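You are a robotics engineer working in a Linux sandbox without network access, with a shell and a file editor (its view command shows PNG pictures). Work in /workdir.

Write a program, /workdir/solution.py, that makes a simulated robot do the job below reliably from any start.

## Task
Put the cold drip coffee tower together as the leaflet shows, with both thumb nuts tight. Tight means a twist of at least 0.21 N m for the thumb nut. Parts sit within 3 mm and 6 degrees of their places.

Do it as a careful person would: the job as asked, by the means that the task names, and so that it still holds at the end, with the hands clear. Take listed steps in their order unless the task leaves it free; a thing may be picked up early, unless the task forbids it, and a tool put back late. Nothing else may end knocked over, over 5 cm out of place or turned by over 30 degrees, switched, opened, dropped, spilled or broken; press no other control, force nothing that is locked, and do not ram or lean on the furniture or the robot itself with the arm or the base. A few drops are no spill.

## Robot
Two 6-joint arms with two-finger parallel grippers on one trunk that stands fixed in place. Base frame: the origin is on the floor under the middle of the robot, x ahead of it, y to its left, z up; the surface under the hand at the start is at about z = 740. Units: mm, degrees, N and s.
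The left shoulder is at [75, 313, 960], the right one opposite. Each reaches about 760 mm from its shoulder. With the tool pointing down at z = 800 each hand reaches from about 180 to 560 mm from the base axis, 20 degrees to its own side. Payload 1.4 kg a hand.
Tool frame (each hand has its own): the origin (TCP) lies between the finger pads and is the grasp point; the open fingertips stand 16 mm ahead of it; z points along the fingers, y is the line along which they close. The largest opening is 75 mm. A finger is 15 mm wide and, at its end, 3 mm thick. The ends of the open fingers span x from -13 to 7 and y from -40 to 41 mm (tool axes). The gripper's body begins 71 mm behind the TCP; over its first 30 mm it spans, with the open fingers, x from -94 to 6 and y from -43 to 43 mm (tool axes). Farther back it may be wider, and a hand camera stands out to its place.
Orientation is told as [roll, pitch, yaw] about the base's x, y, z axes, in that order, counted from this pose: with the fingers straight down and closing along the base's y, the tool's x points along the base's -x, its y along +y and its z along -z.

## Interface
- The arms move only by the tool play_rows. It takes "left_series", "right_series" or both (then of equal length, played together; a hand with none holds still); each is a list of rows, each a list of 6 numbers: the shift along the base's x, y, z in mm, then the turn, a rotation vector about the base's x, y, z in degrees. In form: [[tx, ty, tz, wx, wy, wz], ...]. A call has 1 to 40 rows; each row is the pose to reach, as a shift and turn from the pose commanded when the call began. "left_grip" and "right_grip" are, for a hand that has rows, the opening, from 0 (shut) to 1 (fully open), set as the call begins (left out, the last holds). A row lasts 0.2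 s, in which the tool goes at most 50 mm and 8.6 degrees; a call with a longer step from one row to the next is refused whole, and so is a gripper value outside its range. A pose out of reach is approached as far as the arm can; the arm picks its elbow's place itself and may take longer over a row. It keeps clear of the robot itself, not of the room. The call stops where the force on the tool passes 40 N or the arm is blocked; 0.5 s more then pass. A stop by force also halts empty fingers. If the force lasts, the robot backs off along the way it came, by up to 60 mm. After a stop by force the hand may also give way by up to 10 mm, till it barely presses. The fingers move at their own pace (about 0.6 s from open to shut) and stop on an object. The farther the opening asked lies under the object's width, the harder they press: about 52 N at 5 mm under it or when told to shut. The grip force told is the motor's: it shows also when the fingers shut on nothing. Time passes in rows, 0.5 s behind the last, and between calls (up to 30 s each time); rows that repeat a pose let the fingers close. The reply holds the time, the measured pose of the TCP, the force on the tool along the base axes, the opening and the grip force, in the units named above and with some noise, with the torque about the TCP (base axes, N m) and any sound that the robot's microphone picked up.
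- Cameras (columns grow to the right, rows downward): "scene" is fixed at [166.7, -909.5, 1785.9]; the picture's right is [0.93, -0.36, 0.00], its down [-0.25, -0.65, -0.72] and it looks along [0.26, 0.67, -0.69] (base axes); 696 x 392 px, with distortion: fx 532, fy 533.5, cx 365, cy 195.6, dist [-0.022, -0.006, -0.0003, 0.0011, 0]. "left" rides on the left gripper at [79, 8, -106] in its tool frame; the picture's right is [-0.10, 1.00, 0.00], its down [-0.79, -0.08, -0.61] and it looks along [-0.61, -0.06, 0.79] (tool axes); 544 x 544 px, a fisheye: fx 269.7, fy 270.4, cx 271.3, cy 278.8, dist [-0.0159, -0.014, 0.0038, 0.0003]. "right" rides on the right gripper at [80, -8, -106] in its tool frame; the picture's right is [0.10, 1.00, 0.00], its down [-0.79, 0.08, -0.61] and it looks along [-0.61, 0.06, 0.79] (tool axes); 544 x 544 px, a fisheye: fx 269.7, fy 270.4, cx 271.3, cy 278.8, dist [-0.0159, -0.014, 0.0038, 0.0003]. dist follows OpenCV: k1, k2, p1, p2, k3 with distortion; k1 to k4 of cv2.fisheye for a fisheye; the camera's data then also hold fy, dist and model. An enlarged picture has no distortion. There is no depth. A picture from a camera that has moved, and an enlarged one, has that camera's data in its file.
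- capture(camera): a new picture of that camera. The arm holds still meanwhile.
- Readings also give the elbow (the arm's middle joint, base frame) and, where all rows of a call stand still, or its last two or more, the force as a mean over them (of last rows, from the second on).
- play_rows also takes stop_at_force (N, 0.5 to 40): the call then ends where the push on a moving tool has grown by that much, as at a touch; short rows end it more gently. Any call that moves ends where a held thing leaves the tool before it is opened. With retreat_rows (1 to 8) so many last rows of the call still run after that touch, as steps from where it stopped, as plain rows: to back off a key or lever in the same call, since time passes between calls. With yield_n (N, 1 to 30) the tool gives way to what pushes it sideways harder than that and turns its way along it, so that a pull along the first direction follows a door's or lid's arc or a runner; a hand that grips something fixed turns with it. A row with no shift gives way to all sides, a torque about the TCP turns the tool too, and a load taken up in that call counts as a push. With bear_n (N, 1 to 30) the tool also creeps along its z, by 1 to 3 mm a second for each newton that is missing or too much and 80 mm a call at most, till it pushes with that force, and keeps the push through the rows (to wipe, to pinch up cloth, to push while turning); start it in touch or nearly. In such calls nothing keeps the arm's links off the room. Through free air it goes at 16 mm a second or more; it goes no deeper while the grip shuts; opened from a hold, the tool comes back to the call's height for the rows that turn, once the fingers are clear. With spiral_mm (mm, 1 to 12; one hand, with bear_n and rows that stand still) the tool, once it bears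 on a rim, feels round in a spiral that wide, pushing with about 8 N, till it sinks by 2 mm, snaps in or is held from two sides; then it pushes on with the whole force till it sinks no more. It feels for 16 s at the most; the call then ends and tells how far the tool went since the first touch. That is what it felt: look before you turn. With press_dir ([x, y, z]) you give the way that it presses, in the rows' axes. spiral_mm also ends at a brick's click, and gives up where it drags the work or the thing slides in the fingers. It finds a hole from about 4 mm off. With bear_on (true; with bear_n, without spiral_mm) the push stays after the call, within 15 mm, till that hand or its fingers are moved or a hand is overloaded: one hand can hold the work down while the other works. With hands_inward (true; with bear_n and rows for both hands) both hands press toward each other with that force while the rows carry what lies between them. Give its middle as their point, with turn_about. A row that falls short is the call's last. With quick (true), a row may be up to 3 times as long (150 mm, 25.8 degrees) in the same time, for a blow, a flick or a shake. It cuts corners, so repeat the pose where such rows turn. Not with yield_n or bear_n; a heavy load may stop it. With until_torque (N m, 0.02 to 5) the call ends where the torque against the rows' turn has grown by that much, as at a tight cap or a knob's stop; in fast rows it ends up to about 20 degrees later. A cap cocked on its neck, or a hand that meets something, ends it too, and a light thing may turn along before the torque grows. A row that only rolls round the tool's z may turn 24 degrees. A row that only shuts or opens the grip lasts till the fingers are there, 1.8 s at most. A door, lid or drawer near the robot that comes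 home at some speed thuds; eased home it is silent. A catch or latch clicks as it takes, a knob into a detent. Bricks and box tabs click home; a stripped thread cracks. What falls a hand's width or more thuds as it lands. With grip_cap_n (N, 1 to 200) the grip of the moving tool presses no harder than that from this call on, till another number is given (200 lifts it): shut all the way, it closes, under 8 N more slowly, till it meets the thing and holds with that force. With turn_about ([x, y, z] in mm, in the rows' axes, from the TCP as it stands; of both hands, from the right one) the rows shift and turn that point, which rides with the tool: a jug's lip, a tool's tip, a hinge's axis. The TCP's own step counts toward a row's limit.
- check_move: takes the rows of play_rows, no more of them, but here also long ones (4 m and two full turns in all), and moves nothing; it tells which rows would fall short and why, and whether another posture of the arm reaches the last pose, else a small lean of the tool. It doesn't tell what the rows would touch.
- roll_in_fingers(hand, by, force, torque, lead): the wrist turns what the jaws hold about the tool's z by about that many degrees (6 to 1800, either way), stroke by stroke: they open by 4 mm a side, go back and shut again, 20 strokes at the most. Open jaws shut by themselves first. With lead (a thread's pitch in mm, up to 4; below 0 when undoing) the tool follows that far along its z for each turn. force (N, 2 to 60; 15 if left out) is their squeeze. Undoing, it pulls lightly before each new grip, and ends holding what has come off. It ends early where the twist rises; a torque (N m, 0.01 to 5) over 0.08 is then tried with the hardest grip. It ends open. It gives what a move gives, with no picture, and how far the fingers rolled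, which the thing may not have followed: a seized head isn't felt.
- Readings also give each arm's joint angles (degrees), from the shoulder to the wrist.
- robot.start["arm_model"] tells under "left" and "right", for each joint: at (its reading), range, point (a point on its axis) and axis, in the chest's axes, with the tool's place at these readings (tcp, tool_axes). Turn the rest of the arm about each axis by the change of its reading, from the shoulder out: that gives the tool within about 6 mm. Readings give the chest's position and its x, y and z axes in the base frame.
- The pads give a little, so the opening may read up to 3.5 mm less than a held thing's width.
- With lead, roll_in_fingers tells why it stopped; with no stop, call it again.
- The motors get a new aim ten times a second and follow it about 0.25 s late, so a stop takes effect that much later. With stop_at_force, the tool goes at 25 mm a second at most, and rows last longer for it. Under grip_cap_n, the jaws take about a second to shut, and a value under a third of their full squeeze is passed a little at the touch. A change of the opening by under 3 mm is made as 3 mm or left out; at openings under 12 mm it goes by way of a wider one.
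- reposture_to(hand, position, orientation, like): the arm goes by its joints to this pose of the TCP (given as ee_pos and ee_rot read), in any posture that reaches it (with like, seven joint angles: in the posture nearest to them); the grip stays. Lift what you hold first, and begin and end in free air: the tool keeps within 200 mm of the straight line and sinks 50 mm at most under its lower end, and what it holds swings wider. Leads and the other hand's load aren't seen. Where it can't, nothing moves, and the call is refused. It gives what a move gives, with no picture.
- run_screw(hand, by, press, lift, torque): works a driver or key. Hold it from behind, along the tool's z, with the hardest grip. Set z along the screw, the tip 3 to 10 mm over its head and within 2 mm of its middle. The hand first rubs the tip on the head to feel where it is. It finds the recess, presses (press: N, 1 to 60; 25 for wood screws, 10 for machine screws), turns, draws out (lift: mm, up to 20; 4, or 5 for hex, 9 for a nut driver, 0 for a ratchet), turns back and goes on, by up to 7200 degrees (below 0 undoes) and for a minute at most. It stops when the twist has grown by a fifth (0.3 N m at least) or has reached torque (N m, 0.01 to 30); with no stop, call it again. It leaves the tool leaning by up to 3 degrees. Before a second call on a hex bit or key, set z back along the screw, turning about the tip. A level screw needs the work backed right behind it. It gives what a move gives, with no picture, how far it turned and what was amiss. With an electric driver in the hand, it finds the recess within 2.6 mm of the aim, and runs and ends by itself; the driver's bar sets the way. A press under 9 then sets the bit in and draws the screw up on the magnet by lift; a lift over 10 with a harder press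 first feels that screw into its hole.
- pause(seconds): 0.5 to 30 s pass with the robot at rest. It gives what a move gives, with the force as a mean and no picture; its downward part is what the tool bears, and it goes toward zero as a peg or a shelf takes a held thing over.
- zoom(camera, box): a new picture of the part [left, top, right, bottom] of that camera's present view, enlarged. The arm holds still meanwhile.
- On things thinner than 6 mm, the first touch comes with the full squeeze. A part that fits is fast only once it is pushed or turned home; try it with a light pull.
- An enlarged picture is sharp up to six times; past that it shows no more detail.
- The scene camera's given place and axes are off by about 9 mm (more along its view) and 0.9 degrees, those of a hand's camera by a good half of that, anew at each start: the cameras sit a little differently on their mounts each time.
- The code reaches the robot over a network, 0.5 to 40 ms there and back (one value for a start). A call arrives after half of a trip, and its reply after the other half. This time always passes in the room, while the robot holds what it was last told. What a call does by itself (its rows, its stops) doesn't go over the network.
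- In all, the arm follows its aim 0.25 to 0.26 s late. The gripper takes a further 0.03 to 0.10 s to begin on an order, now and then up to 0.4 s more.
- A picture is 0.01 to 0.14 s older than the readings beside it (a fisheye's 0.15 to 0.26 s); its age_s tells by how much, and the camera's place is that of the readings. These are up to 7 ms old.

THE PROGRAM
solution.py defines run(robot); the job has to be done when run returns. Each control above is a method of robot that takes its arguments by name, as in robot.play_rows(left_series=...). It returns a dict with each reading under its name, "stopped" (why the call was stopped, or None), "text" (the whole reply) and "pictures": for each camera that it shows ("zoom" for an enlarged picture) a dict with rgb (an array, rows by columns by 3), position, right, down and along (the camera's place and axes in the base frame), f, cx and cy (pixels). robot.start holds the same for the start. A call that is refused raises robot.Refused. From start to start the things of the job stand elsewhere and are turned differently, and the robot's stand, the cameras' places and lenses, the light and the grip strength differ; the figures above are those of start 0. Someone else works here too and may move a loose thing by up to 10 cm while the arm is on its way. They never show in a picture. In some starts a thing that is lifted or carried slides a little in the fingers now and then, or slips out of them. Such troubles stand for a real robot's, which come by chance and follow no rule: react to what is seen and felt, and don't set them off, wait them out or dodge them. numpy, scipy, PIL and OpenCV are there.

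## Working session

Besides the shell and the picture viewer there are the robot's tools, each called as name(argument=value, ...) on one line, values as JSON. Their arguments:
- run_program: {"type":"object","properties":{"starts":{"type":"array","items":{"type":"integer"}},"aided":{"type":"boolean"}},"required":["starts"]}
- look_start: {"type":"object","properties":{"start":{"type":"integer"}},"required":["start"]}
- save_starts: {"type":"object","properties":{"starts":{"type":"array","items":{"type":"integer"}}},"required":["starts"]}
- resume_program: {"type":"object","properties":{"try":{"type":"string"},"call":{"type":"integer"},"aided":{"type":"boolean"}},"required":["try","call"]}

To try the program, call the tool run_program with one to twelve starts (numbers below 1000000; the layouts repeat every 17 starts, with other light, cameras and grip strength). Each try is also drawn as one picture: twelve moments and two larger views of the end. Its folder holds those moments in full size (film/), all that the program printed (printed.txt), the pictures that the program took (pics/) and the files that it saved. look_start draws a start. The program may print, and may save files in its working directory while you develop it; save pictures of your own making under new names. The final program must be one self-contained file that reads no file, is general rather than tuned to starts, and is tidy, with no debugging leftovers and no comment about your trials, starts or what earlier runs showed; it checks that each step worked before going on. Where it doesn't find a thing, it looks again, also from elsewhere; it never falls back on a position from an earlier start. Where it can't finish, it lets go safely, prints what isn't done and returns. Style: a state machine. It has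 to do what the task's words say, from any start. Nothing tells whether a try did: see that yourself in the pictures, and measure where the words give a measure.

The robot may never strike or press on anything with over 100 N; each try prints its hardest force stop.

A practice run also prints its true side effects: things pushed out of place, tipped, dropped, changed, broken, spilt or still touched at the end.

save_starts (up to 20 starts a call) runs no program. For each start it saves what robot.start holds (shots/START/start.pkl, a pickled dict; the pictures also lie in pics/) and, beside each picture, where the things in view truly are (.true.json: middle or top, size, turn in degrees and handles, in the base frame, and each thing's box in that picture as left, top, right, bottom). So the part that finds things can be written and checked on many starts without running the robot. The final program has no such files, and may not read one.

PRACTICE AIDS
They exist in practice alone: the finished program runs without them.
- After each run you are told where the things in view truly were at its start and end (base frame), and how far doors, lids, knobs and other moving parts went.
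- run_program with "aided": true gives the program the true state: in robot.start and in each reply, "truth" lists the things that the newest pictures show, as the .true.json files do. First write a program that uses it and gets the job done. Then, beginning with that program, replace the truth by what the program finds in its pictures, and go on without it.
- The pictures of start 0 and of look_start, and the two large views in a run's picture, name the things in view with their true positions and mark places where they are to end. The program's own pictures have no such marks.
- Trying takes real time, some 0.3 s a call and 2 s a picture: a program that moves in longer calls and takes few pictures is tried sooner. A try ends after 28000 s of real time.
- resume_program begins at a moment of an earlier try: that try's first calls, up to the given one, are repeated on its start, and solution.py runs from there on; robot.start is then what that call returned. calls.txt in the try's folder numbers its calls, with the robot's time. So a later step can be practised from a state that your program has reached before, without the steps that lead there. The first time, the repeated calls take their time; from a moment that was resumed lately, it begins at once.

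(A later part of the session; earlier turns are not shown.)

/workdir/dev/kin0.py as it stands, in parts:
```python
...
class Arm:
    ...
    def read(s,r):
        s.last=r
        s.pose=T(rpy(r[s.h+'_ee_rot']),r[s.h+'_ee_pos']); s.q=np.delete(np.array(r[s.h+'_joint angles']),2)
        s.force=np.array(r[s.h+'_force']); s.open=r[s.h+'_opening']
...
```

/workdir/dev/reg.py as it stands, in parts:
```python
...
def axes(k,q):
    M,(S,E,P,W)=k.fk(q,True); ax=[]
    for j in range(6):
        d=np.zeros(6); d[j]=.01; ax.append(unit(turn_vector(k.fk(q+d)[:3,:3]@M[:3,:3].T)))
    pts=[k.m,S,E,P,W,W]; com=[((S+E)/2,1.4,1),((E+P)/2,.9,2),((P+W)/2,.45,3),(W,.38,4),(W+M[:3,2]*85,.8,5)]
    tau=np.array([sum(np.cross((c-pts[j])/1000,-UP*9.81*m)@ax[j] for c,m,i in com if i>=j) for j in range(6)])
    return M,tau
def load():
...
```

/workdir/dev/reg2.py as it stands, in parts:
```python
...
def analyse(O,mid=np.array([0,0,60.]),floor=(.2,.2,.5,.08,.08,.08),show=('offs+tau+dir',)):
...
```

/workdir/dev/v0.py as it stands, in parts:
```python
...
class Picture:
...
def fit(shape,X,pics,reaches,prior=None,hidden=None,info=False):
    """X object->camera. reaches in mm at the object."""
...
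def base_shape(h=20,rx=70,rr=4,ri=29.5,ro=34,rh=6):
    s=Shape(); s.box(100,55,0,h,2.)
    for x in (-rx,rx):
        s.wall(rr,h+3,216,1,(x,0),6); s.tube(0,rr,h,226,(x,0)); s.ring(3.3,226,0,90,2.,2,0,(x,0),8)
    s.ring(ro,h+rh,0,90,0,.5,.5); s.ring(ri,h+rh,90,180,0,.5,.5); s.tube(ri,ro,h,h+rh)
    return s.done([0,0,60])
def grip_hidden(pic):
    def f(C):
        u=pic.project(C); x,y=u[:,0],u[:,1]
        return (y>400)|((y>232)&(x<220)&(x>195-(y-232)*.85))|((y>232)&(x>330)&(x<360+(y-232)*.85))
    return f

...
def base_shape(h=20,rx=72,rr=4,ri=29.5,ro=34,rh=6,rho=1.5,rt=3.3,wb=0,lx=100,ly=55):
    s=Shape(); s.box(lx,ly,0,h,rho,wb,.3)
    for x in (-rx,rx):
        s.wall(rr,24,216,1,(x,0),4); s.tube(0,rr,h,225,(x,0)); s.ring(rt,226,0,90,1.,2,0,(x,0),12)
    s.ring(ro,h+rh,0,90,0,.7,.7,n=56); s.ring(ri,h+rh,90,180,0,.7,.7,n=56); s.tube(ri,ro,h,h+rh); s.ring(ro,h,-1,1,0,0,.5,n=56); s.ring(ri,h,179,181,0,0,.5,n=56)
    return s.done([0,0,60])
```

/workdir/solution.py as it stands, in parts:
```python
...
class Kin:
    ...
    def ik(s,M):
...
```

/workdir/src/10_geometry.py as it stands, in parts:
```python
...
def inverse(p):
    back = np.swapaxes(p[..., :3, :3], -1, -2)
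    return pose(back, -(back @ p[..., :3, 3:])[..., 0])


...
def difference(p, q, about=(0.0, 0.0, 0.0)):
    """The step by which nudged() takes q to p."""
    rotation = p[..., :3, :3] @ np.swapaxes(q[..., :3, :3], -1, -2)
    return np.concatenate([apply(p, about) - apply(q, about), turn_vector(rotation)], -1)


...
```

```bash
cd /workdir; cat dev/reg.py; cat dev/fingers.py; cat dev/layouts.py; python3 dev/layouts.py
```

```text
exec(open('dev/v0.py').read())
import sys; sys.path.insert(0,'dev'); import kin0
from scipy.optimize import least_squares
def axes(k,q):
    M,(S,E,P,W)=k.fk(q,True); ax=[]
    for j in range(6):
        d=np.zeros(6); d[j]=.01; ax.append(unit(turn_vector(k.fk(q+d)[:3,:3]@M[:3,:3].T)))
    pts=[k.m,S,E,P,W,W]; com=[((S+E)/2,1.4,1),((E+P)/2,.9,2),((P+W)/2,.45,3),(W,.38,4),(W+M[:3,2]*85,.8,5)]
    tau=np.array([sum(np.cross((c-pts[j])/1000,-UP*9.81*m)@ax[j] for c,m,i in com if i>=j) for j in range(6)])
    return M,tau
def load():
    F=pickle.load(open('dev/basefits.pkl','rb')); B=base_shape(22,72,4,29,34.5,7,3.2,3.3,0); out={}
    for run in F:
        D=pickle.load(open(f'runs/{run}/log.pkl','rb')); t=[t for t in D['truth'] if t['name']=='dripper base'][0]
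        Xb=shift([*t['centre'][:2],740])@spin(t['yaw'])
        for e,f in zip(D['log'],F[run]):
            p=Picture(e['pics'][0]); X,q,inf=fit(B,f[0],[p],(4,3,2,2),hidden=grip_hidden(p)); k=kin0.Kin(e['hand']); qq=k.ik(e['pose']); M,tau=axes(k,qq)
            out.setdefault((run,e['hand']),[]).append(dict(X=X,H=inf['H'],q=qq,tau=tau,mount=inverse(M)@p.told,dir=np.sign(e['qcmd']-e['q0']),err=e['qcmd']-qq,Xb=Xb,k=k))
    return out
if __name__=='__main__':
  O=load(); mid=np.array([0,0,60.])
  for key,obs in O.items():
    for name,use in [('offs',[0]),('offs+tau',[0,1]),('offs+tau+sign',[0,1,2]),('offs+tau+dir',[0,1,3]),('offs+tau+gain',[0,1,4]),('all',[0,1,2,3,4])]:
        def res(x,raw=False):
            c=np.zeros((5,6)); c[use]=x[9:].reshape(-1,6); R=[]
            for o in obs:
                dq=c[0]+c[1]*o['tau']+c[2]*np.tanh(o['tau']/.05)+c[3]*o['dir']+c[4]*(o['q']-[0,20,100,30,90,0])/50
                cam=o['k'].fk(o['q']+dq)@nudged(o['mount'],x[:6]); d=difference(inverse(cam)@nudged(o['Xb'],[x[6],x[7],0,0,0,x[8]]),o['X'],mid)
                R.append(d if raw else d/[.4,.4,1,.2,.2,.2])
            return np.array(R) if raw else np.r_[np.concatenate(R),x[:6]/[4,4,4,.5,.5,.5],x[6:9]/.4,x[9:]/3]
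        s=least_squares(res,np.zeros(9+6*len(use)),loss='soft_l1',max_nfev=12); print(key[0][4:],key[1],name,res(s.x,True).std(0))
    print(s.x[:9]); print(s.x[9:].reshape(-1,6))
    E=np.array([o['err']*o['dir'] for o in obs]); print('lag',E.mean(0),E.std(0))
exec(open('dev/v0.py').read())
from scipy.optimize import least_squares
D=pickle.load(open('runs/005_start13/log.pkl','rb'))
F=[e for e in D['log'] if e['tag']=='fingers']
def segs(P,w):
    t0,t1,zk,t2,xa,xb,xk,yb=P; out=[]
    for s in (1,-1):
        y=lambda t:s*(w/2+t)
        out+=[([6,y(t0),15],[6+xk*.9,y(t1-.15),zk+1.5]),([6+xk,y(t1),zk],[6+xk,y(t2),-20]),([6,y(.6),16],[6,y(t0-.6),16])]
        if w>40: out+=[([5,y(0),16],[xa+1,y(0),16]),([xa,y(yb*0),16],[xb,y(yb),-3])]
    return np.array(out,float)
obs=[]
for e in F:
    w=e['open'][e['hand']]; pics=[Picture(p) for p in e['pics']]
    obs.append(dict(h=e['hand'],w=w,pics=pics,X=inverse(pics[0].told)@e['pose']))
P=np.array([3,6,-3,12,-5,-24,0,0.]); mounts={h:np.zeros(6) for h in ('left','right')}
def pts(P,o):
    S=segs(P,o['w']); f=np.linspace(.1,.9,8)[:,None]
    return (S[:,:1]+(S[:,1:]-S[:,:1])*f).reshape(-1,3),np.repeat(unit(S[:,1]-S[:,0]),8,0)
for h in mounts:
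    o=[o for o in obs if o['h']==h][0]; Q,t=pts(P,o); best=0
    for d in np.array(np.meshgrid(*[np.arange(-8,8.1,.7)]*2,np.arange(-9,9.1,1.5))).reshape(3,-1).T:
        X=nudged(o['X'],np.r_[d,0,0,0]); p=o['pics'][0]; u=p.project(apply(X,Q)); dd=unit(p.project(apply(X,Q+t*.1))-u); g=sample(p.tensor(1.),u)
        v=-(g[:,0]*(dd[:,0]**2-dd[:,1]**2)+g[:,1]*2*dd[:,0]*dd[:,1]).mean()
        if v>best: best=v; mounts[h]=np.r_[d,0,0,0]
print(mounts)
for reach in (20,14,10,8,6,4,4):
    M=[]
    for o in obs:
        X=nudged(o['X'],mounts[o['h']]); Q,t=pts(P,o); C=apply(X,Q)
        for p in o['pics'][1:]:
            i=np.flatnonzero(p.inside(p.project(C),25)); Tn=t[i]@X[:3,:3].T
            u,n,off,st=find_edges(p,C[i],Tn,np.cross(Tn,C[i]),reach); k=st[:,0]>.06
            M.append((o,p,i[k],(u+n*off[:,:1])[k],n[k]))
    def res(x):
        m=dict(left=x[8:14],right=x[14:])
        return np.concatenate([dot(p.project(apply(nudged(o['X'],m[o['h']]),pts(x[:8],o)[0][i]))-u,n) for o,p,i,u,n in M]+[x[11:14]*8,x[17:20]*8,(x[6:8])*3])
    s=least_squares(res,np.r_[P,mounts['left'],mounts['right']],loss='cauchy',f_scale=reach/5,max_nfev=15); P=s.x[:8]; mounts=dict(left=s.x[8:14],right=s.x[14:])
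print(P,mounts,np.median(np.abs(s.fun)))
ims=[]
for o in (obs[0],obs[3],obs[5]):
    for p in o['pics'][1:]:
        im=(255*(p.rgb/255.)**.5).astype(np.uint8)
        for u in p.project(apply(nudged(o['X'],mounts[o['h']]),pts(P,o)[0])): cv2.circle(im,(int(u[0]),int(u[1])),2,(0,255,0),-1)
        ims.append(cv2.resize(im[::-1,::-1],(280,280)))
Image.fromarray(np.hstack(ims)).save('dev/m.png')
import json, pickle, numpy as np
from PIL import Image
ims=[]
for s in range(17):
    things={}
    for c in ['scene','left','right']:
        d=json.load(open(f'shots/{s}/pics/000_{c}.true.json'))
        for t in d['things']:
            things[(t['name'],tuple(t['centre']))]=t
    st=pickle.load(open(f'shots/{s}/start.pkl','rb'))
    print('start',s, st['left_ee_pos'], st['right_ee_pos'], st['chest position'], 'cam', st['pictures']['scene']['position'], st['pictures']['scene']['f'], st['pictures']['scene']['rgb'].shape)
    for k in sorted(things):
        t=things[k]
        print('   ',t['name'],t['centre'],t.get('yaw'),t.get('tilt'),t.get('foot_top_z'), {a:b for a,b in t.items() if a not in ('name','centre','size','yaw','tilt','foot_top_z','box')} or '')
    ims.append(st['pictures']['scene']['rgb'])
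for k in range(0,17,6):
    W=Image.new('RGB',(696*2,392*3))
    for i,im in enumerate(ims[k:k+6]):
        W.paste(Image.fromarray(im),((i%2)*696,(i//2)*392))
    W.save(f'dev/scenes{k}.png')
start 0 [236.2, 492.8, 967.6] [283.6, -433.0, 966.6] [-0.0, 0.0, 960.2] cam [ 166.7 -909.5 1785.9] 532.0 (392, 696, 3)
    coffee sieve [589.0, -251.0, 772.0] -88.0 0 [748.0, 796.0] 
    dripper base [457.0, -9.0, 853.0] 156.0 0 [740.0, 966.0] 
    dripper cup board [549.0, -253.0, 753.0] -88.0 0 [740.0, 766.0] 
    dripper shelf [569.0, 243.0, 754.0] -90.0 0 [748.0, 760.0] 
    dripper shelf [708.0, 332.0, 753.0] 107.0 8 [740.0, 766.0] 
    dripper tank [665.0, -161.0, 789.0] -121.0 0 [748.0, 830.0] 
    filter cup [541.0, -180.0, 776.0] -85.0 0 [748.0, 804.0] 
    knobbed lid [506.0, -262.0, 763.0] 4.0 0 [748.0, 779.0] 
    pillar sleeve [449.0, -256.0, 791.0] -88.0 0 [748.0, 834.0] 
    pillar sleeve [451.0, -326.0, 791.0] -88.0 0 [748.0, 834.0] 
    pillar sleeve [468.0, 311.0, 791.0] -89.0 0 [748.0, 834.0] 
    pillar sleeve [469.0, 241.0, 791.0] -89.0 0 [748.0, 834.0] 
    small carafe [560.0, -350.0, 781.0] -39.0 0 [748.0, 814.0] 
    thumb nut [447.0, 177.0, 756.0] 152.0 0 [748.0, 764.0] 
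    thumb nut [650.0, -234.0, 756.0] -11.0 0 [748.0, 764.0] 
start 1 [328.5, 219.1, 1004.9] [288.6, -420.4, 966.5] [-0.1, 0.2, 960.0] cam [ 368.  -634.  1573.4] 446.5 (392, 696, 3)
    coffee sieve [620.0, -321.0, 772.0] 103.0 0 [748.0, 796.0] 
    dripper base [477.0, 40.0, 853.0] -44.0 0 [740.0, 966.0] 
    dripper frame board [570.0, 280.0, 753.0] -90.0 0 [740.0, 766.0] 
    dripper shelf [574.0, 310.0, 754.0] -113.0 0 [748.0, 760.0] 
    dripper shelf [707.0, 300.0, 754.0] 84.0 12 [740.0, 767.0] 
    dripper tank [627.0, -136.0, 789.0] 4.0 0 [748.0, 830.0] 
    filter cup [667.0, -235.0, 776.0] 94.0 0 [748.0, 804.0] 
    knobbed lid [537.0, -309.0, 763.0] 101.0 0 [748.0, 779.0] 
    pillar sleeve [449.0, -272.0, 791.0] -94.0 0 [748.0, 834.0] 
    pillar sleeve [454.0, -202.0, 791.0] -94.0 0 [748.0, 834.0] 
    pillar sleeve [470.0, 280.0, 791.0] -90.0 0 [748.0, 834.0] 
    pillar sleeve [470.0, 350.0, 791.0] -90.0 0 [748.0, 834.0] 
    small carafe [518.0, -188.0, 781.0] -162.0 0 [748.0, 814.0] 
    tea towel [152.0, -800.0, 880.0] None None None {'corners': [[357.0, -951.0, 880.0], [359.0, -651.0, 880.0], [-63.0, -642.0, 880.0], [-66.0, -942.0, 881.0]], 'top_z': 883.0, 'own_corners': [[-63.0, -642.0, 880.0], [-66.0, -942.0, 881.0], [357.0, -951.0, 880.0], [359.0, -651.0, 880.0]], 'lies_open': 1.0}
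    thumb nut [425.0, 281.0, 750.0] -115.0 13 [738.0, 762.0] 
    thumb nut [432.0, -138.0, 756.0] -94.0 0 [748.0, 764.0] 
start 2 [330.9, 217.9, 968.4] [285.5, -425.4, 988.6] [-0.2, -0.0, 960.0] cam [-154.8  578.3 1844.7] 532.0 (392, 696, 3)
    coffee sieve [429.0, -327.0, 769.0] -176.0 15 [739.0, 798.0] 
    dripper base [476.0, -4.0, 853.0] 2.0 0 [740.0, 966.0] 
    dripper frame board [552.0, 267.0, 753.0] -86.0 0 [740.0, 766.0] 
    dripper shelf [537.0, 166.0, 754.0] 88.0 0 [748.0, 760.0] 
    dripper shelf [664.0, 305.0, 754.0] -66.0 0 [748.0, 760.0] 
    dripper tank [697.0, -131.0, 789.0] 62.0 0 [748.0, 830.0] 
    filter cup [746.0, -234.0, 766.0] -76.0 70 [723.0, 809.0] 
    knobbed lid [572.0, -225.0, 763.0] -99.0 0 [748.0, 779.0] 
    pillar sleeve [447.0, 330.0, 791.0] -86.0 0 [748.0, 834.0] 
    pillar sleeve [453.0, 260.0, 791.0] -86.0 0 [748.0, 834.0] 
    pillar sleeve [468.0, -272.0, 791.0] -91.0 0 [748.0, 834.0] 
    pillar sleeve [470.0, -202.0, 791.0] -91.0 0 [748.0, 834.0] 
    small carafe [531.0, -115.0, 781.0] -10.0 0 [748.0, 814.0] 
    tea towel [152.0, -800.0, 880.0] None None None {'corners': [[357.0, -951.0, 880.0], [360.0, -651.0, 880.0], [-63.0, -642.0, 880.0], [-66.0, -942.0, 881.0]], 'top_z': 883.0, 'own_corners': [[-63.0, -642.0, 880.0], [-66.0, -942.0, 881.0], [357.0, -951.0, 880.0], [360.0, -651.0, 880.0]], 'lies_open': 1.0}
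    thumb nut [445.0, -151.0, 756.0] 7.0 0 [748.0, 764.0] 
    thumb nut [516.0, 401.0, 748.0] 78.0 0 [740.0, 756.0] 
start 3 [298.2, 149.9, 967.7] [267.9, -457.7, 966.5] [0.1, 0.1, 959.8] cam [ 338.3  669.1 1460.4] 422.3 (392, 696, 3)
    coffee sieve [572.0, -318.0, 772.0] -92.0 0 [748.0, 796.0] 
    dripper base [489.0, -52.0, 853.0] -95.0 0 [740.0, 966.0] 
    dripper cup board [532.0, -317.0, 753.0] -92.0 0 [740.0, 766.0] 
    dripper frame board [488.0, 186.0, 753.0] -90.0 0 [740.0, 766.0] 
    dripper shelf [488.0, 186.0, 754.0] -91.0 0 [748.0, 760.0] 
    dripper shelf [609.0, 274.0, 754.0] 86.0 0 [748.0, 760.0] 
    dripper tank [656.0, -264.0, 789.0] 23.0 0 [748.0, 830.0] 
    filter cup [634.0, -409.0, 776.0] -48.0 0 [748.0, 804.0] 
    knobbed lid [527.0, -397.0, 763.0] -158.0 0 [748.0, 779.0] 
    pillar sleeve [388.0, 185.0, 791.0] -90.0 0 [748.0, 834.0] 
    pillar sleeve [388.0, 255.0, 791.0] -90.0 0 [748.0, 834.0] 
    pillar sleeve [430.0, -384.0, 791.0] -92.0 0 [748.0, 834.0] 
    pillar sleeve [432.0, -314.0, 791.0] -92.0 0 [748.0, 834.0] 
    small carafe [524.0, -252.0, 781.0] -92.0 0 [748.0, 814.0] 
    thumb nut [500.0, -316.0, 756.0] 23.0 0 [748.0, 764.0] 
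    thumb nut [605.0, 63.0, 753.0] 4.0 90 [735.0, 771.0] 
start 4 [299.2, 312.6, 968.4] [301.9, -392.1, 997.4] [0.1, 0.0, 960.0] cam [ 122.7 -420.5 1614.7] 519.5 (392, 696, 3)
    coffee sieve [568.0, -173.0, 772.0] -90.0 0 [748.0, 796.0] 
    dripper base [499.0, 115.0, 853.0] -15.0 0 [740.0, 966.0] 
    dripper cup board [528.0, -173.0, 753.0] -90.0 0 [740.0, 766.0] 
    dripper frame board [520.0, 343.0, 753.0] -79.0 0 [740.0, 766.0] 
    dripper shelf [520.0, 343.0, 754.0] -80.0 0 [748.0, 760.0] 
    dripper shelf [613.0, 362.0, 754.0] -77.0 0 [748.0, 760.0] 
    dripper tank [648.0, -97.0, 789.0] -31.0 0 [748.0, 830.0] 
    filter cup [649.0, -219.0, 776.0] -162.0 0 [748.0, 804.0] 
    knobbed lid [498.0, -274.0, 763.0] 75.0 0 [748.0, 779.0] 
    pillar sleeve [408.0, 393.0, 791.0] -79.0 0 [748.0, 834.0] 
    pillar sleeve [421.0, 324.0, 791.0] -79.0 0 [748.0, 834.0] 
    pillar sleeve [428.0, -243.0, 791.0] -90.0 0 [748.0, 834.0] 
    pillar sleeve [428.0, -173.0, 791.0] -90.0 0 [748.0, 834.0] 
    small carafe [508.0, -80.0, 781.0] -72.0 0 [748.0, 814.0] 
    thumb nut [372.0, -27.0, 748.0] -120.0 0 [740.0, 756.0] 
    thumb nut [388.0, 259.0, 751.0] 151.0 37 [734.0, 769.0] 
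start 5 [289.1, 166.6, 1031.0] [268.8, -457.5, 1004.6] [0.1, 0.0, 960.0] cam [-157.1  675.5 2243.2] 532.0 (392, 696, 3)
    coffee sieve [560.0, -300.0, 772.0] -90.0 0 [748.0, 796.0] 
    dripper base [462.0, -70.0, 853.0] 98.0 0 [740.0, 966.0] 
    dripper cup board [520.0, -300.0, 753.0] -90.0 0 [740.0, 766.0] 
    dripper frame board [515.0, 173.0, 753.0] -92.0 0 [740.0, 766.0] 
    dripper shelf [515.0, 173.0, 754.0] -93.0 0 [748.0, 760.0] 
    dripper shelf [663.0, 245.0, 753.0] -27.0 4 [740.0, 766.0] 
    dripper tank [692.0, -266.0, 781.0] 125.0 46 [724.0, 838.0] 
    filter cup [643.0, -453.0, 766.0] 18.0 70 [723.0, 809.0] 
    knobbed lid [523.0, -417.0, 762.0] -114.0 18 [735.0, 789.0] 
    pillar sleeve [415.0, 176.0, 791.0] -92.0 0 [748.0, 834.0] 
    pillar sleeve [418.0, 246.0, 791.0] -92.0 0 [748.0, 834.0] 
    pillar sleeve [420.0, -370.0, 791.0] -90.0 0 [748.0, 834.0] 
    pillar sleeve [420.0, -300.0, 791.0] -90.0 0 [748.0, 834.0] 
    small carafe [510.0, -235.0, 781.0] -90.0 0 [748.0, 814.0] 
    thumb nut [386.0, 136.0, 756.0] 24.0 0 [748.0, 764.0] 
    thumb nut [391.0, -421.0, 751.0] -13.0 30 [735.0, 767.0] 
start 6 [223.0, 499.8, 1020.4] [291.5, -417.9, 965.1] [-0.1, -0.1, 960.1] cam [  17.1 -366.7 1683.8] 523.0 (392, 696, 3)
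    coffee sieve [559.0, -329.0, 769.0] -74.0 17 [738.0, 800.0] 
    dripper base [502.0, 39.0, 853.0] -77.0 0 [740.0, 966.0] 
    dripper cup board [570.0, -206.0, 753.0] -89.0 0 [740.0, 766.0] 
    dripper shelf [596.0, 343.0, 754.0] 77.0 0 [748.0, 760.0] 
    dripper shelf [695.0, 296.0, 754.0] -84.0 0 [748.0, 760.0] 
    dripper tank [701.0, -99.0, 789.0] 158.0 0 [748.0, 830.0] 
    filter cup [659.0, -233.0, 776.0] 145.0 0 [748.0, 804.0] 
    knobbed lid [535.0, -247.0, 763.0] 5.0 0 [748.0, 779.0] 
    pillar sleeve [470.0, -207.0, 791.0] -89.0 0 [748.0, 834.0] 
    pillar sleeve [471.0, -277.0, 791.0] -89.0 0 [748.0, 834.0] 
    pillar sleeve [496.0, 354.0, 791.0] -86.0 0 [748.0, 834.0] 
    pillar sleeve [501.0, 284.0, 791.0] -86.0 0 [748.0, 834.0] 
    small carafe [526.0, -140.0, 781.0] -127.0 0 [748.0, 814.0] 
    tea towel [152.0, -800.0, 880.0] None None None {'corners': [[357.0, -951.0, 880.0], [359.0, -651.0, 880.0], [-63.0, -642.0, 880.0], [-66.0, -942.0, 881.0]], 'top_z': 883.0, 'own_corners': [[-63.0, -642.0, 880.0], [-66.0, -942.0, 881.0], [357.0, -951.0, 880.0], [359.0, -651.0, 880.0]], 'lies_open': 1.0}
    thumb nut [453.0, 316.0, 751.0] 33.0 45 [733.0, 770.0] 
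    thumb nut [454.0, -166.0, 756.0] 100.0 0 [748.0, 764.0] 
start 7 [312.7, 241.2, 995.6] [296.7, -402.0, 966.0] [0.0, -0.0, 959.9] cam [ 129.2 -414.4 1644.6] 491.9 (392, 696, 3)
    coffee sieve [438.0, -145.0, 769.0] 80.0 17 [739.0, 799.0] 
    dripper base [486.0, 36.0, 853.0] 29.0 0 [740.0, 966.0] 
    dripper cup board [584.0, -220.0, 753.0] -92.0 0 [740.0, 766.0] 
    dripper frame board [568.0, 307.0, 753.0] -98.0 0 [740.0, 766.0] 
    dripper shelf [554.0, 388.0, 754.0] 74.0 0 [748.0, 760.0] 
    dripper shelf [710.0, 325.0, 754.0] -178.0 5 [740.0, 767.0] 
    dripper tank [676.0, -157.0, 789.0] -92.0 0 [748.0, 830.0] 
    filter cup [685.0, -253.0, 776.0] 150.0 0 [748.0, 804.0] 
    knobbed lid [555.0, -297.0, 763.0] -1.0 0 [748.0, 779.0] 
    pillar sleeve [469.0, 320.0, 791.0] -98.0 0 [748.0, 834.0] 
    pillar sleeve [478.0, 389.0, 791.0] -98.0 0 [748.0, 834.0] 
    pillar sleeve [482.0, -287.0, 791.0] -92.0 0 [748.0, 834.0] 
    pillar sleeve [484.0, -217.0, 791.0] -92.0 0 [748.0, 834.0] 
    small carafe [576.0, -154.0, 781.0] -92.0 0 [748.0, 814.0] 
    thumb nut [437.0, -298.0, 751.0] 104.0 38 [734.0, 769.0] 
    thumb nut [487.0, 251.0, 756.0] 87.0 0 [748.0, 764.0] 
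start 8 [287.2, 425.0, 965.7] [230.9, -499.9, 968.5] [-0.1, -0.1, 959.9] cam [ 229.5  572.2 1619.3] 532.0 (392, 696, 3)
    coffee sieve [504.0, -436.0, 772.0] 23.0 0 [748.0, 796.0] 
    dripper base [486.0, -161.0, 853.0] -89.0 0 [740.0, 966.0] 
    dripper cup board [520.0, -407.0, 753.0] -87.0 0 [740.0, 766.0] 
    dripper frame board [498.0, 101.0, 753.0] -94.0 0 [740.0, 766.0] 
    dripper shelf [521.0, 149.0, 754.0] 82.0 0 [748.0, 760.0] 
    dripper shelf [623.0, 57.0, 754.0] -101.0 0 [748.0, 760.0] 
    dripper tank [695.0, -363.0, 773.0] 102.0 65 [720.0, 827.0] 
    filter cup [341.0, -326.0, 766.0] -151.0 70 [728.0, 804.0] 
    knobbed lid [516.0, -525.0, 762.0] 39.0 18 [734.0, 789.0] 
    pillar sleeve [399.0, 108.0, 791.0] -94.0 0 [748.0, 834.0] 
    pillar sleeve [403.0, 178.0, 791.0] -94.0 0 [748.0, 834.0] 
    pillar sleeve [420.0, -412.0, 791.0] -87.0 0 [748.0, 834.0] 
    pillar sleeve [424.0, -481.0, 791.0] -87.0 0 [748.0, 834.0] 
    small carafe [507.0, -342.0, 781.0] -87.0 0 [748.0, 814.0] 
    thumb nut [422.0, 8.0, 756.0] -87.0 0 [748.0, 764.0] 
    thumb nut [576.0, -325.0, 756.0] 86.0 0 [748.0, 764.0] 
start 9 [299.6, 148.0, 969.3] [278.4, -444.1, 991.6] [-0.1, -0.1, 959.9] cam [ 409.6  606.1 1470.5] 451.4 (392, 696, 3)
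    coffee sieve [568.0, -259.0, 772.0] 10.0 0 [748.0, 796.0] 
    dripper base [488.0, -11.0, 853.0] -165.0 0 [740.0, 966.0] 
    dripper cup board [575.0, -259.0, 753.0] -87.0 0 [740.0, 766.0] 
    dripper frame board [580.0, 200.0, 753.0] -87.0 0 [740.0, 766.0] 
    dripper shelf [580.0, 200.0, 754.0] -88.0 0 [748.0, 760.0] 
    dripper shelf [685.0, 176.0, 754.0] 73.0 0 [748.0, 760.0] 
    dripper tank [689.0, -227.0, 789.0] 44.0 0 [748.0, 830.0] 
    filter cup [682.0, -327.0, 776.0] 15.0 0 [748.0, 804.0] 
    knobbed lid [560.0, -347.0, 763.0] -77.0 0 [748.0, 779.0] 
    pillar sleeve [475.0, -263.0, 791.0] -87.0 0 [748.0, 834.0] 
    pillar sleeve [477.0, 265.0, 791.0] -87.0 0 [748.0, 834.0] 
    pillar sleeve [478.0, -333.0, 791.0] -87.0 0 [748.0, 834.0] 
    pillar sleeve [480.0, 195.0, 791.0] -87.0 0 [748.0, 834.0] 
    small carafe [521.0, -178.0, 781.0] 77.0 0 [748.0, 814.0] 
    thumb nut [433.0, 223.0, 751.0] -75.0 45 [733.0, 770.0] 
    thumb nut [448.0, -144.0, 750.0] 85.0 13 [738.0, 761.0] 
start 10 [298.8, 399.0, 990.9] [207.9, -520.0, 968.5] [0.0, -0.2, 960.1] cam [ -64.8  355.6 1628.6] 532.0 (392, 696, 3)
    coffee sieve [398.0, -391.0, 768.0] 65.0 14 [738.0, 799.0] 
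    dripper base [471.0, -251.0, 853.0] 12.0 0 [740.0, 966.0] 
    dripper cup board [514.0, -497.0, 753.0] -78.0 0 [740.0, 766.0] 
    dripper shelf [530.0, -2.0, 754.0] -92.0 0 [748.0, 760.0] 
    dripper shelf [657.0, 90.0, 754.0] -132.0 5 [740.0, 768.0] 
    dripper tank [626.0, -456.0, 789.0] -121.0 0 [748.0, 830.0] 
    filter cup [624.0, -579.0, 776.0] 119.0 0 [748.0, 804.0] 
    knobbed lid [529.0, -611.0, 763.0] -7.0 21 [735.0, 791.0] 
    pillar sleeve [416.0, -517.0, 791.0] -78.0 0 [748.0, 834.0] 
    pillar sleeve [430.0, -585.0, 791.0] -78.0 0 [748.0, 834.0] 
    pillar sleeve [430.0, 0.0, 791.0] -91.0 0 [748.0, 834.0] 
    pillar sleeve [431.0, 70.0, 791.0] -91.0 0 [748.0, 834.0] 
    small carafe [497.0, -372.0, 778.0] -154.0 14 [738.0, 818.0] 
    thumb nut [372.0, -50.0, 748.0] 52.0 0 [740.0, 756.0] 
    thumb nut [477.0, -495.0, 756.0] -25.0 0 [748.0, 764.0] 
start 11 [253.6, 473.6, 967.8] [271.1, -454.4, 966.0] [-0.0, 0.1, 960.1] cam [ 234.3  564.5 1670.3] 388.6 (392, 696, 3)
    coffee sieve [663.0, -417.0, 764.0] 175.0 0 [740.0, 788.0] 
    dripper base [479.0, -55.0, 853.0] -94.0 0 [740.0, 966.0] 
    dripper cup board [503.0, -303.0, 753.0] -89.0 0 [740.0, 766.0] 
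    dripper frame board [500.0, 210.0, 753.0] -98.0 0 [740.0, 766.0] 
    dripper shelf [474.0, 299.0, 754.0] -92.0 0 [748.0, 760.0] 
    dripper shelf [634.0, 246.0, 754.0] -176.0 0 [748.0, 760.0] 
    dripper tank [606.0, -217.0, 789.0] -167.0 0 [748.0, 830.0] 
    filter cup [632.0, -332.0, 776.0] 120.0 0 [748.0, 804.0] 
    knobbed lid [494.0, -369.0, 763.0] -89.0 0 [748.0, 779.0] 
    pillar sleeve [401.0, 224.0, 791.0] -98.0 0 [748.0, 834.0] 
    pillar sleeve [403.0, -305.0, 791.0] -89.0 0 [748.0, 834.0] 
    pillar sleeve [404.0, -375.0, 791.0] -89.0 0 [748.0, 834.0] 
    pillar sleeve [410.0, 293.0, 791.0] -98.0 0 [748.0, 834.0] 
    small carafe [491.0, -239.0, 781.0] -89.0 0 [748.0, 814.0] 
    thumb nut [428.0, -253.0, 756.0] 139.0 0 [748.0, 764.0] 
    thumb nut [537.0, 149.0, 756.0] -78.0 0 [748.0, 764.0] 
start 12 [300.5, 256.5, 968.6] [296.7, -404.3, 966.8] [-0.1, 0.1, 959.8] cam [ 278.  -508.7 1654.1] 468.7 (392, 696, 3)
    coffee sieve [673.0, -72.0, 772.0] 170.0 0 [748.0, 796.0] 
    dripper base [480.0, 85.0, 853.0] -14.0 0 [740.0, 966.0] 
    dripper frame board [570.0, 302.0, 753.0] -91.0 0 [740.0, 766.0] 
    dripper shelf [570.0, 302.0, 754.0] -92.0 0 [748.0, 760.0] 
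    dripper shelf [655.0, 238.0, 754.0] 94.0 0 [748.0, 760.0] 
    dripper tank [606.0, -247.0, 789.0] -11.0 0 [748.0, 830.0] 
    filter cup [645.0, -174.0, 776.0] 170.0 0 [748.0, 804.0] 
    knobbed lid [486.0, -271.0, 761.0] -95.0 16 [738.0, 784.0] 
    pillar sleeve [437.0, -216.0, 791.0] -96.0 0 [748.0, 834.0] 
    pillar sleeve [444.0, -146.0, 791.0] -96.0 0 [748.0, 834.0] 
    pillar sleeve [470.0, 304.0, 791.0] -91.0 0 [748.0, 834.0] 
    pillar sleeve [471.0, 374.0, 791.0] -91.0 0 [748.0, 834.0] 
    small carafe [553.0, -85.0, 781.0] 112.0 0 [748.0, 814.0] 
    tea towel [152.0, -750.0, 880.0] None None None {'corners': [[357.0, -901.0, 880.0], [359.0, -601.0, 880.0], [-63.0, -592.0, 880.0], [-66.0, -892.0, 881.0]], 'top_z': 883.0, 'own_corners': [[-63.0, -592.0, 880.0], [-66.0, -892.0, 881.0], [357.0, -901.0, 880.0], [359.0, -601.0, 880.0]], 'lies_open': 1.0}
    thumb nut [420.0, 256.0, 753.0] 85.0 90 [735.0, 771.0] 
    thumb nut [489.0, -33.0, 752.0] -127.0 52 [733.0, 771.0] 
start 13 [252.4, 469.6, 1018.6] [308.3, -125.2, 1003.9] [-0.1, 0.1, 960.0] cam [ 353.6 -753.5 1472.8] 436.8 (392, 696, 3)
    coffee sieve [560.0, -300.0, 772.0] -90.0 0 [748.0, 796.0] 
    dripper base [470.0, -62.0, 853.0] 83.0 0 [740.0, 966.0] 
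    dripper cup board [520.0, -300.0, 753.0] -90.0 0 [740.0, 766.0] 
    dripper frame board [507.0, 211.0, 753.0] -81.0 0 [740.0, 766.0] 
    dripper shelf [507.0, 211.0, 754.0] -82.0 0 [748.0, 760.0] 
    dripper shelf [601.0, 226.0, 754.0] -79.0 0 [748.0, 760.0] 
    dripper tank [620.0, -88.0, 768.0] 152.0 90 [737.0, 799.0] 
    filter cup [601.0, -392.0, 776.0] 25.0 0 [748.0, 804.0] 
    knobbed lid [518.0, -402.0, 763.0] 101.0 0 [748.0, 779.0] 
    pillar sleeve [397.0, 264.0, 791.0] -81.0 0 [748.0, 834.0] 
    pillar sleeve [408.0, 195.0, 791.0] -81.0 0 [748.0, 834.0] 
    pillar sleeve [420.0, -370.0, 791.0] -90.0 0 [748.0, 834.0] 
    pillar sleeve [420.0, -300.0, 791.0] -90.0 0 [748.0, 834.0] 
    small carafe [510.0, -235.0, 781.0] -90.0 0 [748.0, 814.0] 
    thumb nut [453.0, 126.0, 756.0] 144.0 0 [748.0, 764.0] 
    thumb nut [493.0, -295.0, 756.0] -34.0 0 [748.0, 764.0] 
start 14 [294.4, 413.0, 967.3] [219.3, -505.7, 968.4] [0.1, 0.0, 960.0] cam [  131.2 -1111.5  1742.1] 532.0 (392, 696, 3)
    coffee sieve [466.0, -351.0, 772.0] -109.0 0 [748.0, 796.0] 
    dripper base [478.0, -218.0, 853.0] -178.0 0 [740.0, 966.0] 
    dripper cup board [570.0, -450.0, 753.0] -90.0 0 [740.0, 766.0] 
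    dripper shelf [539.0, 94.0, 754.0] 87.0 0 [748.0, 760.0] 
    dripper shelf [669.0, -33.0, 754.0] -88.0 0 [748.0, 760.0] 
    dripper tank [686.0, -263.0, 768.0] -5.0 90 [735.0, 801.0] 
    filter cup [684.0, -519.0, 776.0] 67.0 0 [748.0, 804.0] 
    knobbed lid [560.0, -576.0, 760.0] 140.0 13 [736.0, 784.0] 
    pillar sleeve [462.0, 55.0, 791.0] -103.0 0 [748.0, 834.0] 
    pillar sleeve [470.0, -520.0, 791.0] -90.0 0 [748.0, 834.0] 
    pillar sleeve [470.0, -450.0, 791.0] -90.0 0 [748.0, 834.0] 
    pillar sleeve [477.0, 123.0, 791.0] -103.0 0 [748.0, 834.0] 
    small carafe [560.0, -385.0, 781.0] -90.0 0 [748.0, 814.0] 
    thumb nut [421.0, 16.0, 756.0] -165.0 0 [748.0, 764.0] 
    thumb nut [525.0, -451.0, 756.0] -14.0 0 [748.0, 764.0] 
start 15 [310.2, 243.0, 1017.5] [295.2, -411.0, 992.8] [-0.2, 0.0, 960.0] cam [ 115.5  780.2 1062.4] 532.0 (392, 696, 3)
    coffee sieve [569.0, -206.0, 772.0] -93.0 0 [748.0, 796.0] 
    dripper base [411.0, 41.0, 853.0] 10.0 0 [740.0, 966.0] 
    dripper cup board [530.0, -203.0, 753.0] -93.0 0 [740.0, 766.0] 
    dripper frame board [532.0, 276.0, 753.0] -88.0 0 [740.0, 766.0] 
    dripper shelf [532.0, 276.0, 754.0] -89.0 0 [748.0, 760.0] 
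    dripper shelf [647.0, 259.0, 754.0] 79.0 0 [748.0, 760.0] 
    dripper tank [658.0, -120.0, 789.0] -119.0 0 [748.0, 830.0] 
    filter cup [657.0, -254.0, 776.0] 133.0 0 [748.0, 804.0] 
    knobbed lid [531.0, -289.0, 763.0] 50.0 0 [748.0, 779.0] 
    pillar sleeve [426.0, -267.0, 791.0] -93.0 0 [748.0, 834.0] 
    pillar sleeve [430.0, -198.0, 791.0] -93.0 0 [748.0, 834.0] 
    pillar sleeve [430.0, 343.0, 791.0] -88.0 0 [748.0, 834.0] 
    pillar sleeve [433.0, 273.0, 791.0] -88.0 0 [748.0, 834.0] 
    small carafe [502.0, -119.0, 781.0] -43.0 0 [748.0, 814.0] 
    thumb nut [376.0, 312.0, 748.0] 63.0 0 [740.0, 756.0] 
    thumb nut [389.0, -105.0, 751.0] 107.0 28 [735.0, 766.0] 
start 16 [279.4, 182.3, 1016.7] [288.9, -419.2, 967.5] [-0.0, 0.1, 960.0] cam [ -55.7 1262.5 1949.7] 532.0 (392, 696, 3)
    coffee sieve [440.0, -324.0, 769.0] 86.0 17 [739.0, 799.0] 
    dripper base [430.0, 44.0, 853.0] -83.0 0 [740.0, 966.0] 
    dripper cup board [520.0, -200.0, 753.0] -90.0 0 [740.0, 766.0] 
    dripper frame board [520.0, 280.0, 753.0] -90.0 0 [740.0, 766.0] 
    dripper shelf [496.0, 402.0, 753.0] -89.0 4 [740.0, 766.0] 
    dripper shelf [626.0, 173.0, 754.0] -84.0 0 [748.0, 760.0] 
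    dripper tank [599.0, -165.0, 789.0] 21.0 0 [748.0, 830.0] 
    filter cup [696.0, -263.0, 767.0] -97.0 70 [722.0, 811.0] 
    knobbed lid [552.0, -265.0, 763.0] 4.0 0 [748.0, 779.0] 
    pillar sleeve [420.0, -270.0, 791.0] -90.0 0 [748.0, 834.0] 
    pillar sleeve [420.0, -200.0, 791.0] -90.0 0 [748.0, 834.0] 
    pillar sleeve [420.0, 280.0, 791.0] -90.0 0 [748.0, 834.0] 
    pillar sleeve [420.0, 350.0, 791.0] -90.0 0 [748.0, 834.0] 
    small carafe [490.0, -122.0, 781.0] 144.0 0 [748.0, 814.0] 
    thumb nut [449.0, 237.0, 756.0] -53.0 0 [748.0, 764.0] 
    thumb nut [484.0, -196.0, 756.0] -105.0 0 [748.0, 764.0] 
```

View /workdir/start0/pics/000_scene.png

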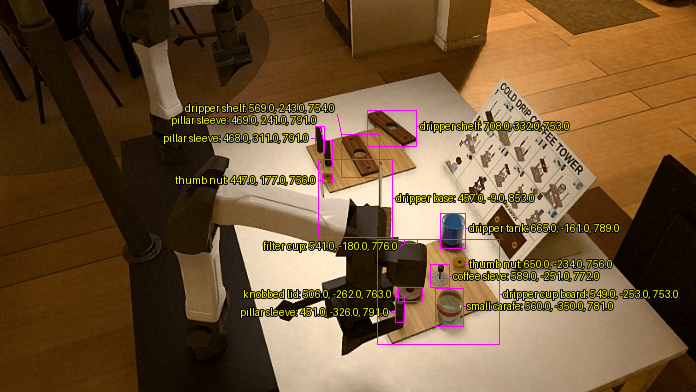

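```bash
cd /workdir; cat > dev/a6.py <<'EOF'
exec(open('dev/reg2.py').read().split("if __name__")[0])
BS=base_shape(22,72,4,29,34.5,7,3.2,3.3,0)
O={}; ST={}
for run in ['006_start13','006_start9']:
    D=pickle.load(open(f'runs/{run}/log.pkl','rb')); Xb=D['Xb']
    for e in D['log']:
        if e['tag']=='fingers': continue
        ps=[Picture(p) for p in e['pics']]; p=ps[0]; hid=grip_hidden(p)
        X,q,inf=fit(BS,e['X'],ps,(8,5,3,2,1.2,1) if e['tag']=='step' else (3,2,1.2,1),hidden=hid)
        k=kin0.Kin(e['hand']); qq=k.ik(e['pose']); M,tau=axes(k,qq)
        if e['tag']=='pose':
            Xe=None
            if e['early'] is not None:
                Xe=fit(BS,X,[Picture(e['early'])],(5,3,2,2),hidden=hid)[0]; Xf=fit(BS,X,[p],(5,3,2,2),hidden=hid)[0]
                print('early',difference(Xe,Xf,BS.mid),'fish-zoom',difference(Xf,X,BS.mid),'read',difference(e['pose0'],e['pose']),round(q,2))
            O.setdefault((run,e['hand']),[]).append(dict(X=X,H=inf['H'],q=qq,tau=tau,mount=inverse(M)@p.told,dir=np.sign(e['qcmd']-e['q0']),err=e['qcmd']-qq,Xb=Xb,k=k,qual=q))
        else:
            ST.setdefault((run,e['hand']),[]).append(dict(X=X,cmd=e['cmd'],pose=e['pose'],dith=e['dith'],mount=inverse(M)@p.told,Xb=Xb,q=q))
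pickle.dump((O,ST),open('dev/obs6.pkl','wb'))
analyse(O)
EOF
time python3 dev/a6.py
```

```text
Traceback (most recent call last):
  File "/workdir/dev/a6.py", line 1, in <module>
    exec(open('dev/reg2.py').read().split("if __name__")[0])
    ~~~~^^^^^^^^^^^^^^^^^^^^^^^^^^^^^^^^^^^^^^^^^^^^^^^^^^^^
  File "<string>", line 1
    exec(open('dev/reg.py').read().split("
                                         ^
SyntaxError: unterminated string literal (detected at line 1)

real	0m0.033s
user	0m0.028s
sys	0m0.005s
```

```bash
cd /workdir; sed -i "1s/.*/exec(open('dev\/reg2.py').read().rsplit('if __name__',1)[0])/" dev/a6.py; time python3 dev/a6.py
```

```text
early [-1.55 -0.92  0.86 -0.11 -0.18  0.  ] fish-zoom [-0.7  -0.97  0.25  0.07 -0.1   0.02] read [-0.2  -0.1   0.1   0.03  0.09  0.  ] 0.68
early [ 0.39  0.07 -0.96 -0.06  0.02  0.05] fish-zoom [-0.15 -0.47 -1.49  1.38  0.56 -0.38] read [0.  0.1 0.  0.  0.  0. ] 0.62
early [ 0.37  1.17 -1.66  0.09 -0.06 -0.  ] fish-zoom [-1.39 -1.37 -1.36  0.06 -0.08  0.15] read [0. 0. 0. 0. 0. 0.] 0.69
early [-0.81 -0.34  2.03 -0.26 -0.07 -0.11] fish-zoom [-2.53  0.66 -2.68  0.17  0.05 -0.1 ] read [ 0.   -0.2   0.   -0.09 -0.04 -0.  ] 0.72
early [ 2.77  0.58 -0.15  0.06  0.17 -0.06] fish-zoom [-1.24 -1.71  2.33  0.09  0.11 -0.08] read [-0.1   0.1  -0.6  -0.04  0.09 -0.  ] 0.71
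early [-0.6   1.84 -1.76  0.28 -0.11 -0.08] fish-zoom [-0.67 -2.29  2.32  0.13  0.18 -0.04] read [ 0.3   0.1   0.1  -0.05 -0.06  0.03] 0.71
early [ 1.34  0.16  1.5  -0.43  0.32 -0.15] fish-zoom [-0.15 -0.   -1.46  0.32 -0.33  0.04] read [-0.1  0.2  0.1 -0.   0.   0.1] 0.72
early [ 0.09 -0.02 -0.41  0.1  -0.13  0.2 ] fish-zoom [-1.1  -1.31  0.59 -0.06 -0.09 -0.04] read [0.  0.1 0.1 0.  0.  0. ] 0.75
early [-2.86  4.2  -5.86  0.83 -1.3  -0.33] fish-zoom [-0.84 -3.22  3.05 -0.65  0.33  0.32] read [ 0.  -0.1  0.   0.   0.   0. ] 0.72
early [ 0.06  0.3   0.69  0.01  0.18 -0.04] fish-zoom [-1.32 -1.41  0.57 -0.1   0.13 -0.06] read [0. 0. 0. 0. 0. 0.] 0.71
early [ 0.59  0.27 -0.19  0.02  0.49  0.15] fish-zoom [-0.87 -1.55  1.49  0.14 -0.03  0.03] read [-0.3  0.3 -0.2 -0.  -0.   0.1] 0.71
early [-0.95  1.78  0.21 -0.21 -0.29  0.11] fish-zoom [-1.06 -0.92 -0.58  0.36 -0.28 -0.11] read [-0.4   0.1  -0.1   0.26 -0.05 -0.01] 0.64
early [ 0.61  2.31  0.76 -0.63  0.07 -0.32] fish-zoom [-1.4  -1.03 -2.48  0.24  0.21 -0.12] read [ 0.  -0.3  0.   0.  -0.  -0.2] 0.65
early [-0.52  1.25 -2.03 -0.1   0.34 -0.11] fish-zoom [-0.47 -1.81  1.67  0.2  -0.22  0.05] read [ 0.  -0.1  0.   0.   0.   0.1] 0.61
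early [ 0.41  0.11  0.57 -0.08  0.17  0.02] fish-zoom [-0.64 -2.1   1.49 -0.21 -0.26 -0.05] read [-0.2  -0.1  -0.2  -0.    0.08 -0.04] 0.71
early [ 0.14 -0.18 -0.03  0.   -0.04  0.05] fish-zoom [-0.79 -1.08  0.25  0.1   0.05 -0.02] read [0.  0.1 0.  0.  0.  0. ] 0.63
start13 left offs               [1.89 0.74 3.46 0.55 0.26 0.15]
start13 left offs+tau           [1.17 0.79 3.34 0.52 0.25 0.15]
start13 left offs+dir           [0.8  0.91 3.85 0.56 0.27 0.17]
start13 left offs+tau+dir       [0.89 0.92 3.24 0.53 0.26 0.17]
[ 5.58  1.63 -4.71 -1.28 -0.48  0.   -3.61  2.21  0.7 ]
[[-0.7   1.5  -1.66  3.79  0.33 -1.43]
 [-0.   -0.01  0.09  0.16 -0.3  -0.  ]
 [-0.12  0.    0.04  0.02 -0.01 -0.06]]
start13 left offs+tau+dir+sign  [0.89 0.75 3.18 0.53 0.27 0.17]
start13 left offs+tau+dir+gain  [0.85 0.87 2.69 0.48 0.28 0.16]
start13 right offs               [1.13 0.93 1.48 0.42 0.34 0.11]
start13 right offs+tau           [1.13 0.79 1.73 0.42 0.35 0.1 ]
start13 right offs+dir           [0.41 0.61 1.3  0.34 0.29 0.13]
start13 right offs+tau+dir       [0.36 0.52 1.49 0.31 0.27 0.12]
[ 0.8   5.08 -4.48  0.95  0.03 -0.17  9.39  4.8   0.5 ]
[[ 0.15  0.78 -2.32 -1.28 -0.19  0.63]
 [ 0.   -0.    0.25 -0.12 -0.01 -0.  ]
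 [-0.14  0.02  0.04  0.04 -0.05  0.01]]
start13 right offs+tau+dir+sign  [0.28 0.55 1.12 0.3  0.25 0.1 ]
start13 right offs+tau+dir+gain  [0.35 0.46 1.3  0.29 0.25 0.12]
start9 left offs               [1.07 0.46 0.82 0.12 0.26 0.21]
start9 left offs+tau           [0.74 0.74 0.86 0.2  0.21 0.2 ]
start9 left offs+dir           [0.69 0.61 1.02 0.19 0.24 0.15]
start9 left offs+tau+dir       [0.54 0.66 1.33 0.17 0.24 0.16]
[  3.44  -3.36  -2.39  -0.13  -0.05   0.1  -10.84   6.12   1.33]
[[-1.09  0.62 -0.02  4.12 -0.24  0.34]
 [-0.    0.02 -0.   -0.02  0.12 -0.  ]
 [-0.17  0.01  0.   -0.04 -0.06  0.03]]
start9 left offs+tau+dir+sign  [0.46 0.53 1.13 0.17 0.21 0.16]
start9 left offs+tau+dir+gain  [0.45 0.48 0.89 0.17 0.2  0.13]
start9 right offs               [0.93 1.44 2.64 0.34 0.46 0.2 ]
start9 right offs+tau           [0.92 1.23 2.61 0.31 0.45 0.13]
start9 right offs+dir           [0.75 0.9  2.2  0.35 0.27 0.13]
start9 right offs+tau+dir       [0.64 0.74 2.   0.31 0.28 0.14]
[ 4.34  3.74 -0.68  0.31  0.1  -0.18 -0.56  0.37 -0.55]
[[-0.62  0.09 -1.03  1.21 -1.22 -1.59]
 [ 0.    0.05  0.06  0.17  0.17 -0.  ]
 [-0.14  0.    0.05 -0.01 -0.03  0.01]]
start9 right offs+tau+dir+sign  [0.49 0.72 2.08 0.29 0.29 0.11]
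start9 right offs+tau+dir+gain  [0.6  0.64 2.   0.28 0.25 0.07]
real	0m15.730s
user	0m14.388s
sys	0m1.455s
```

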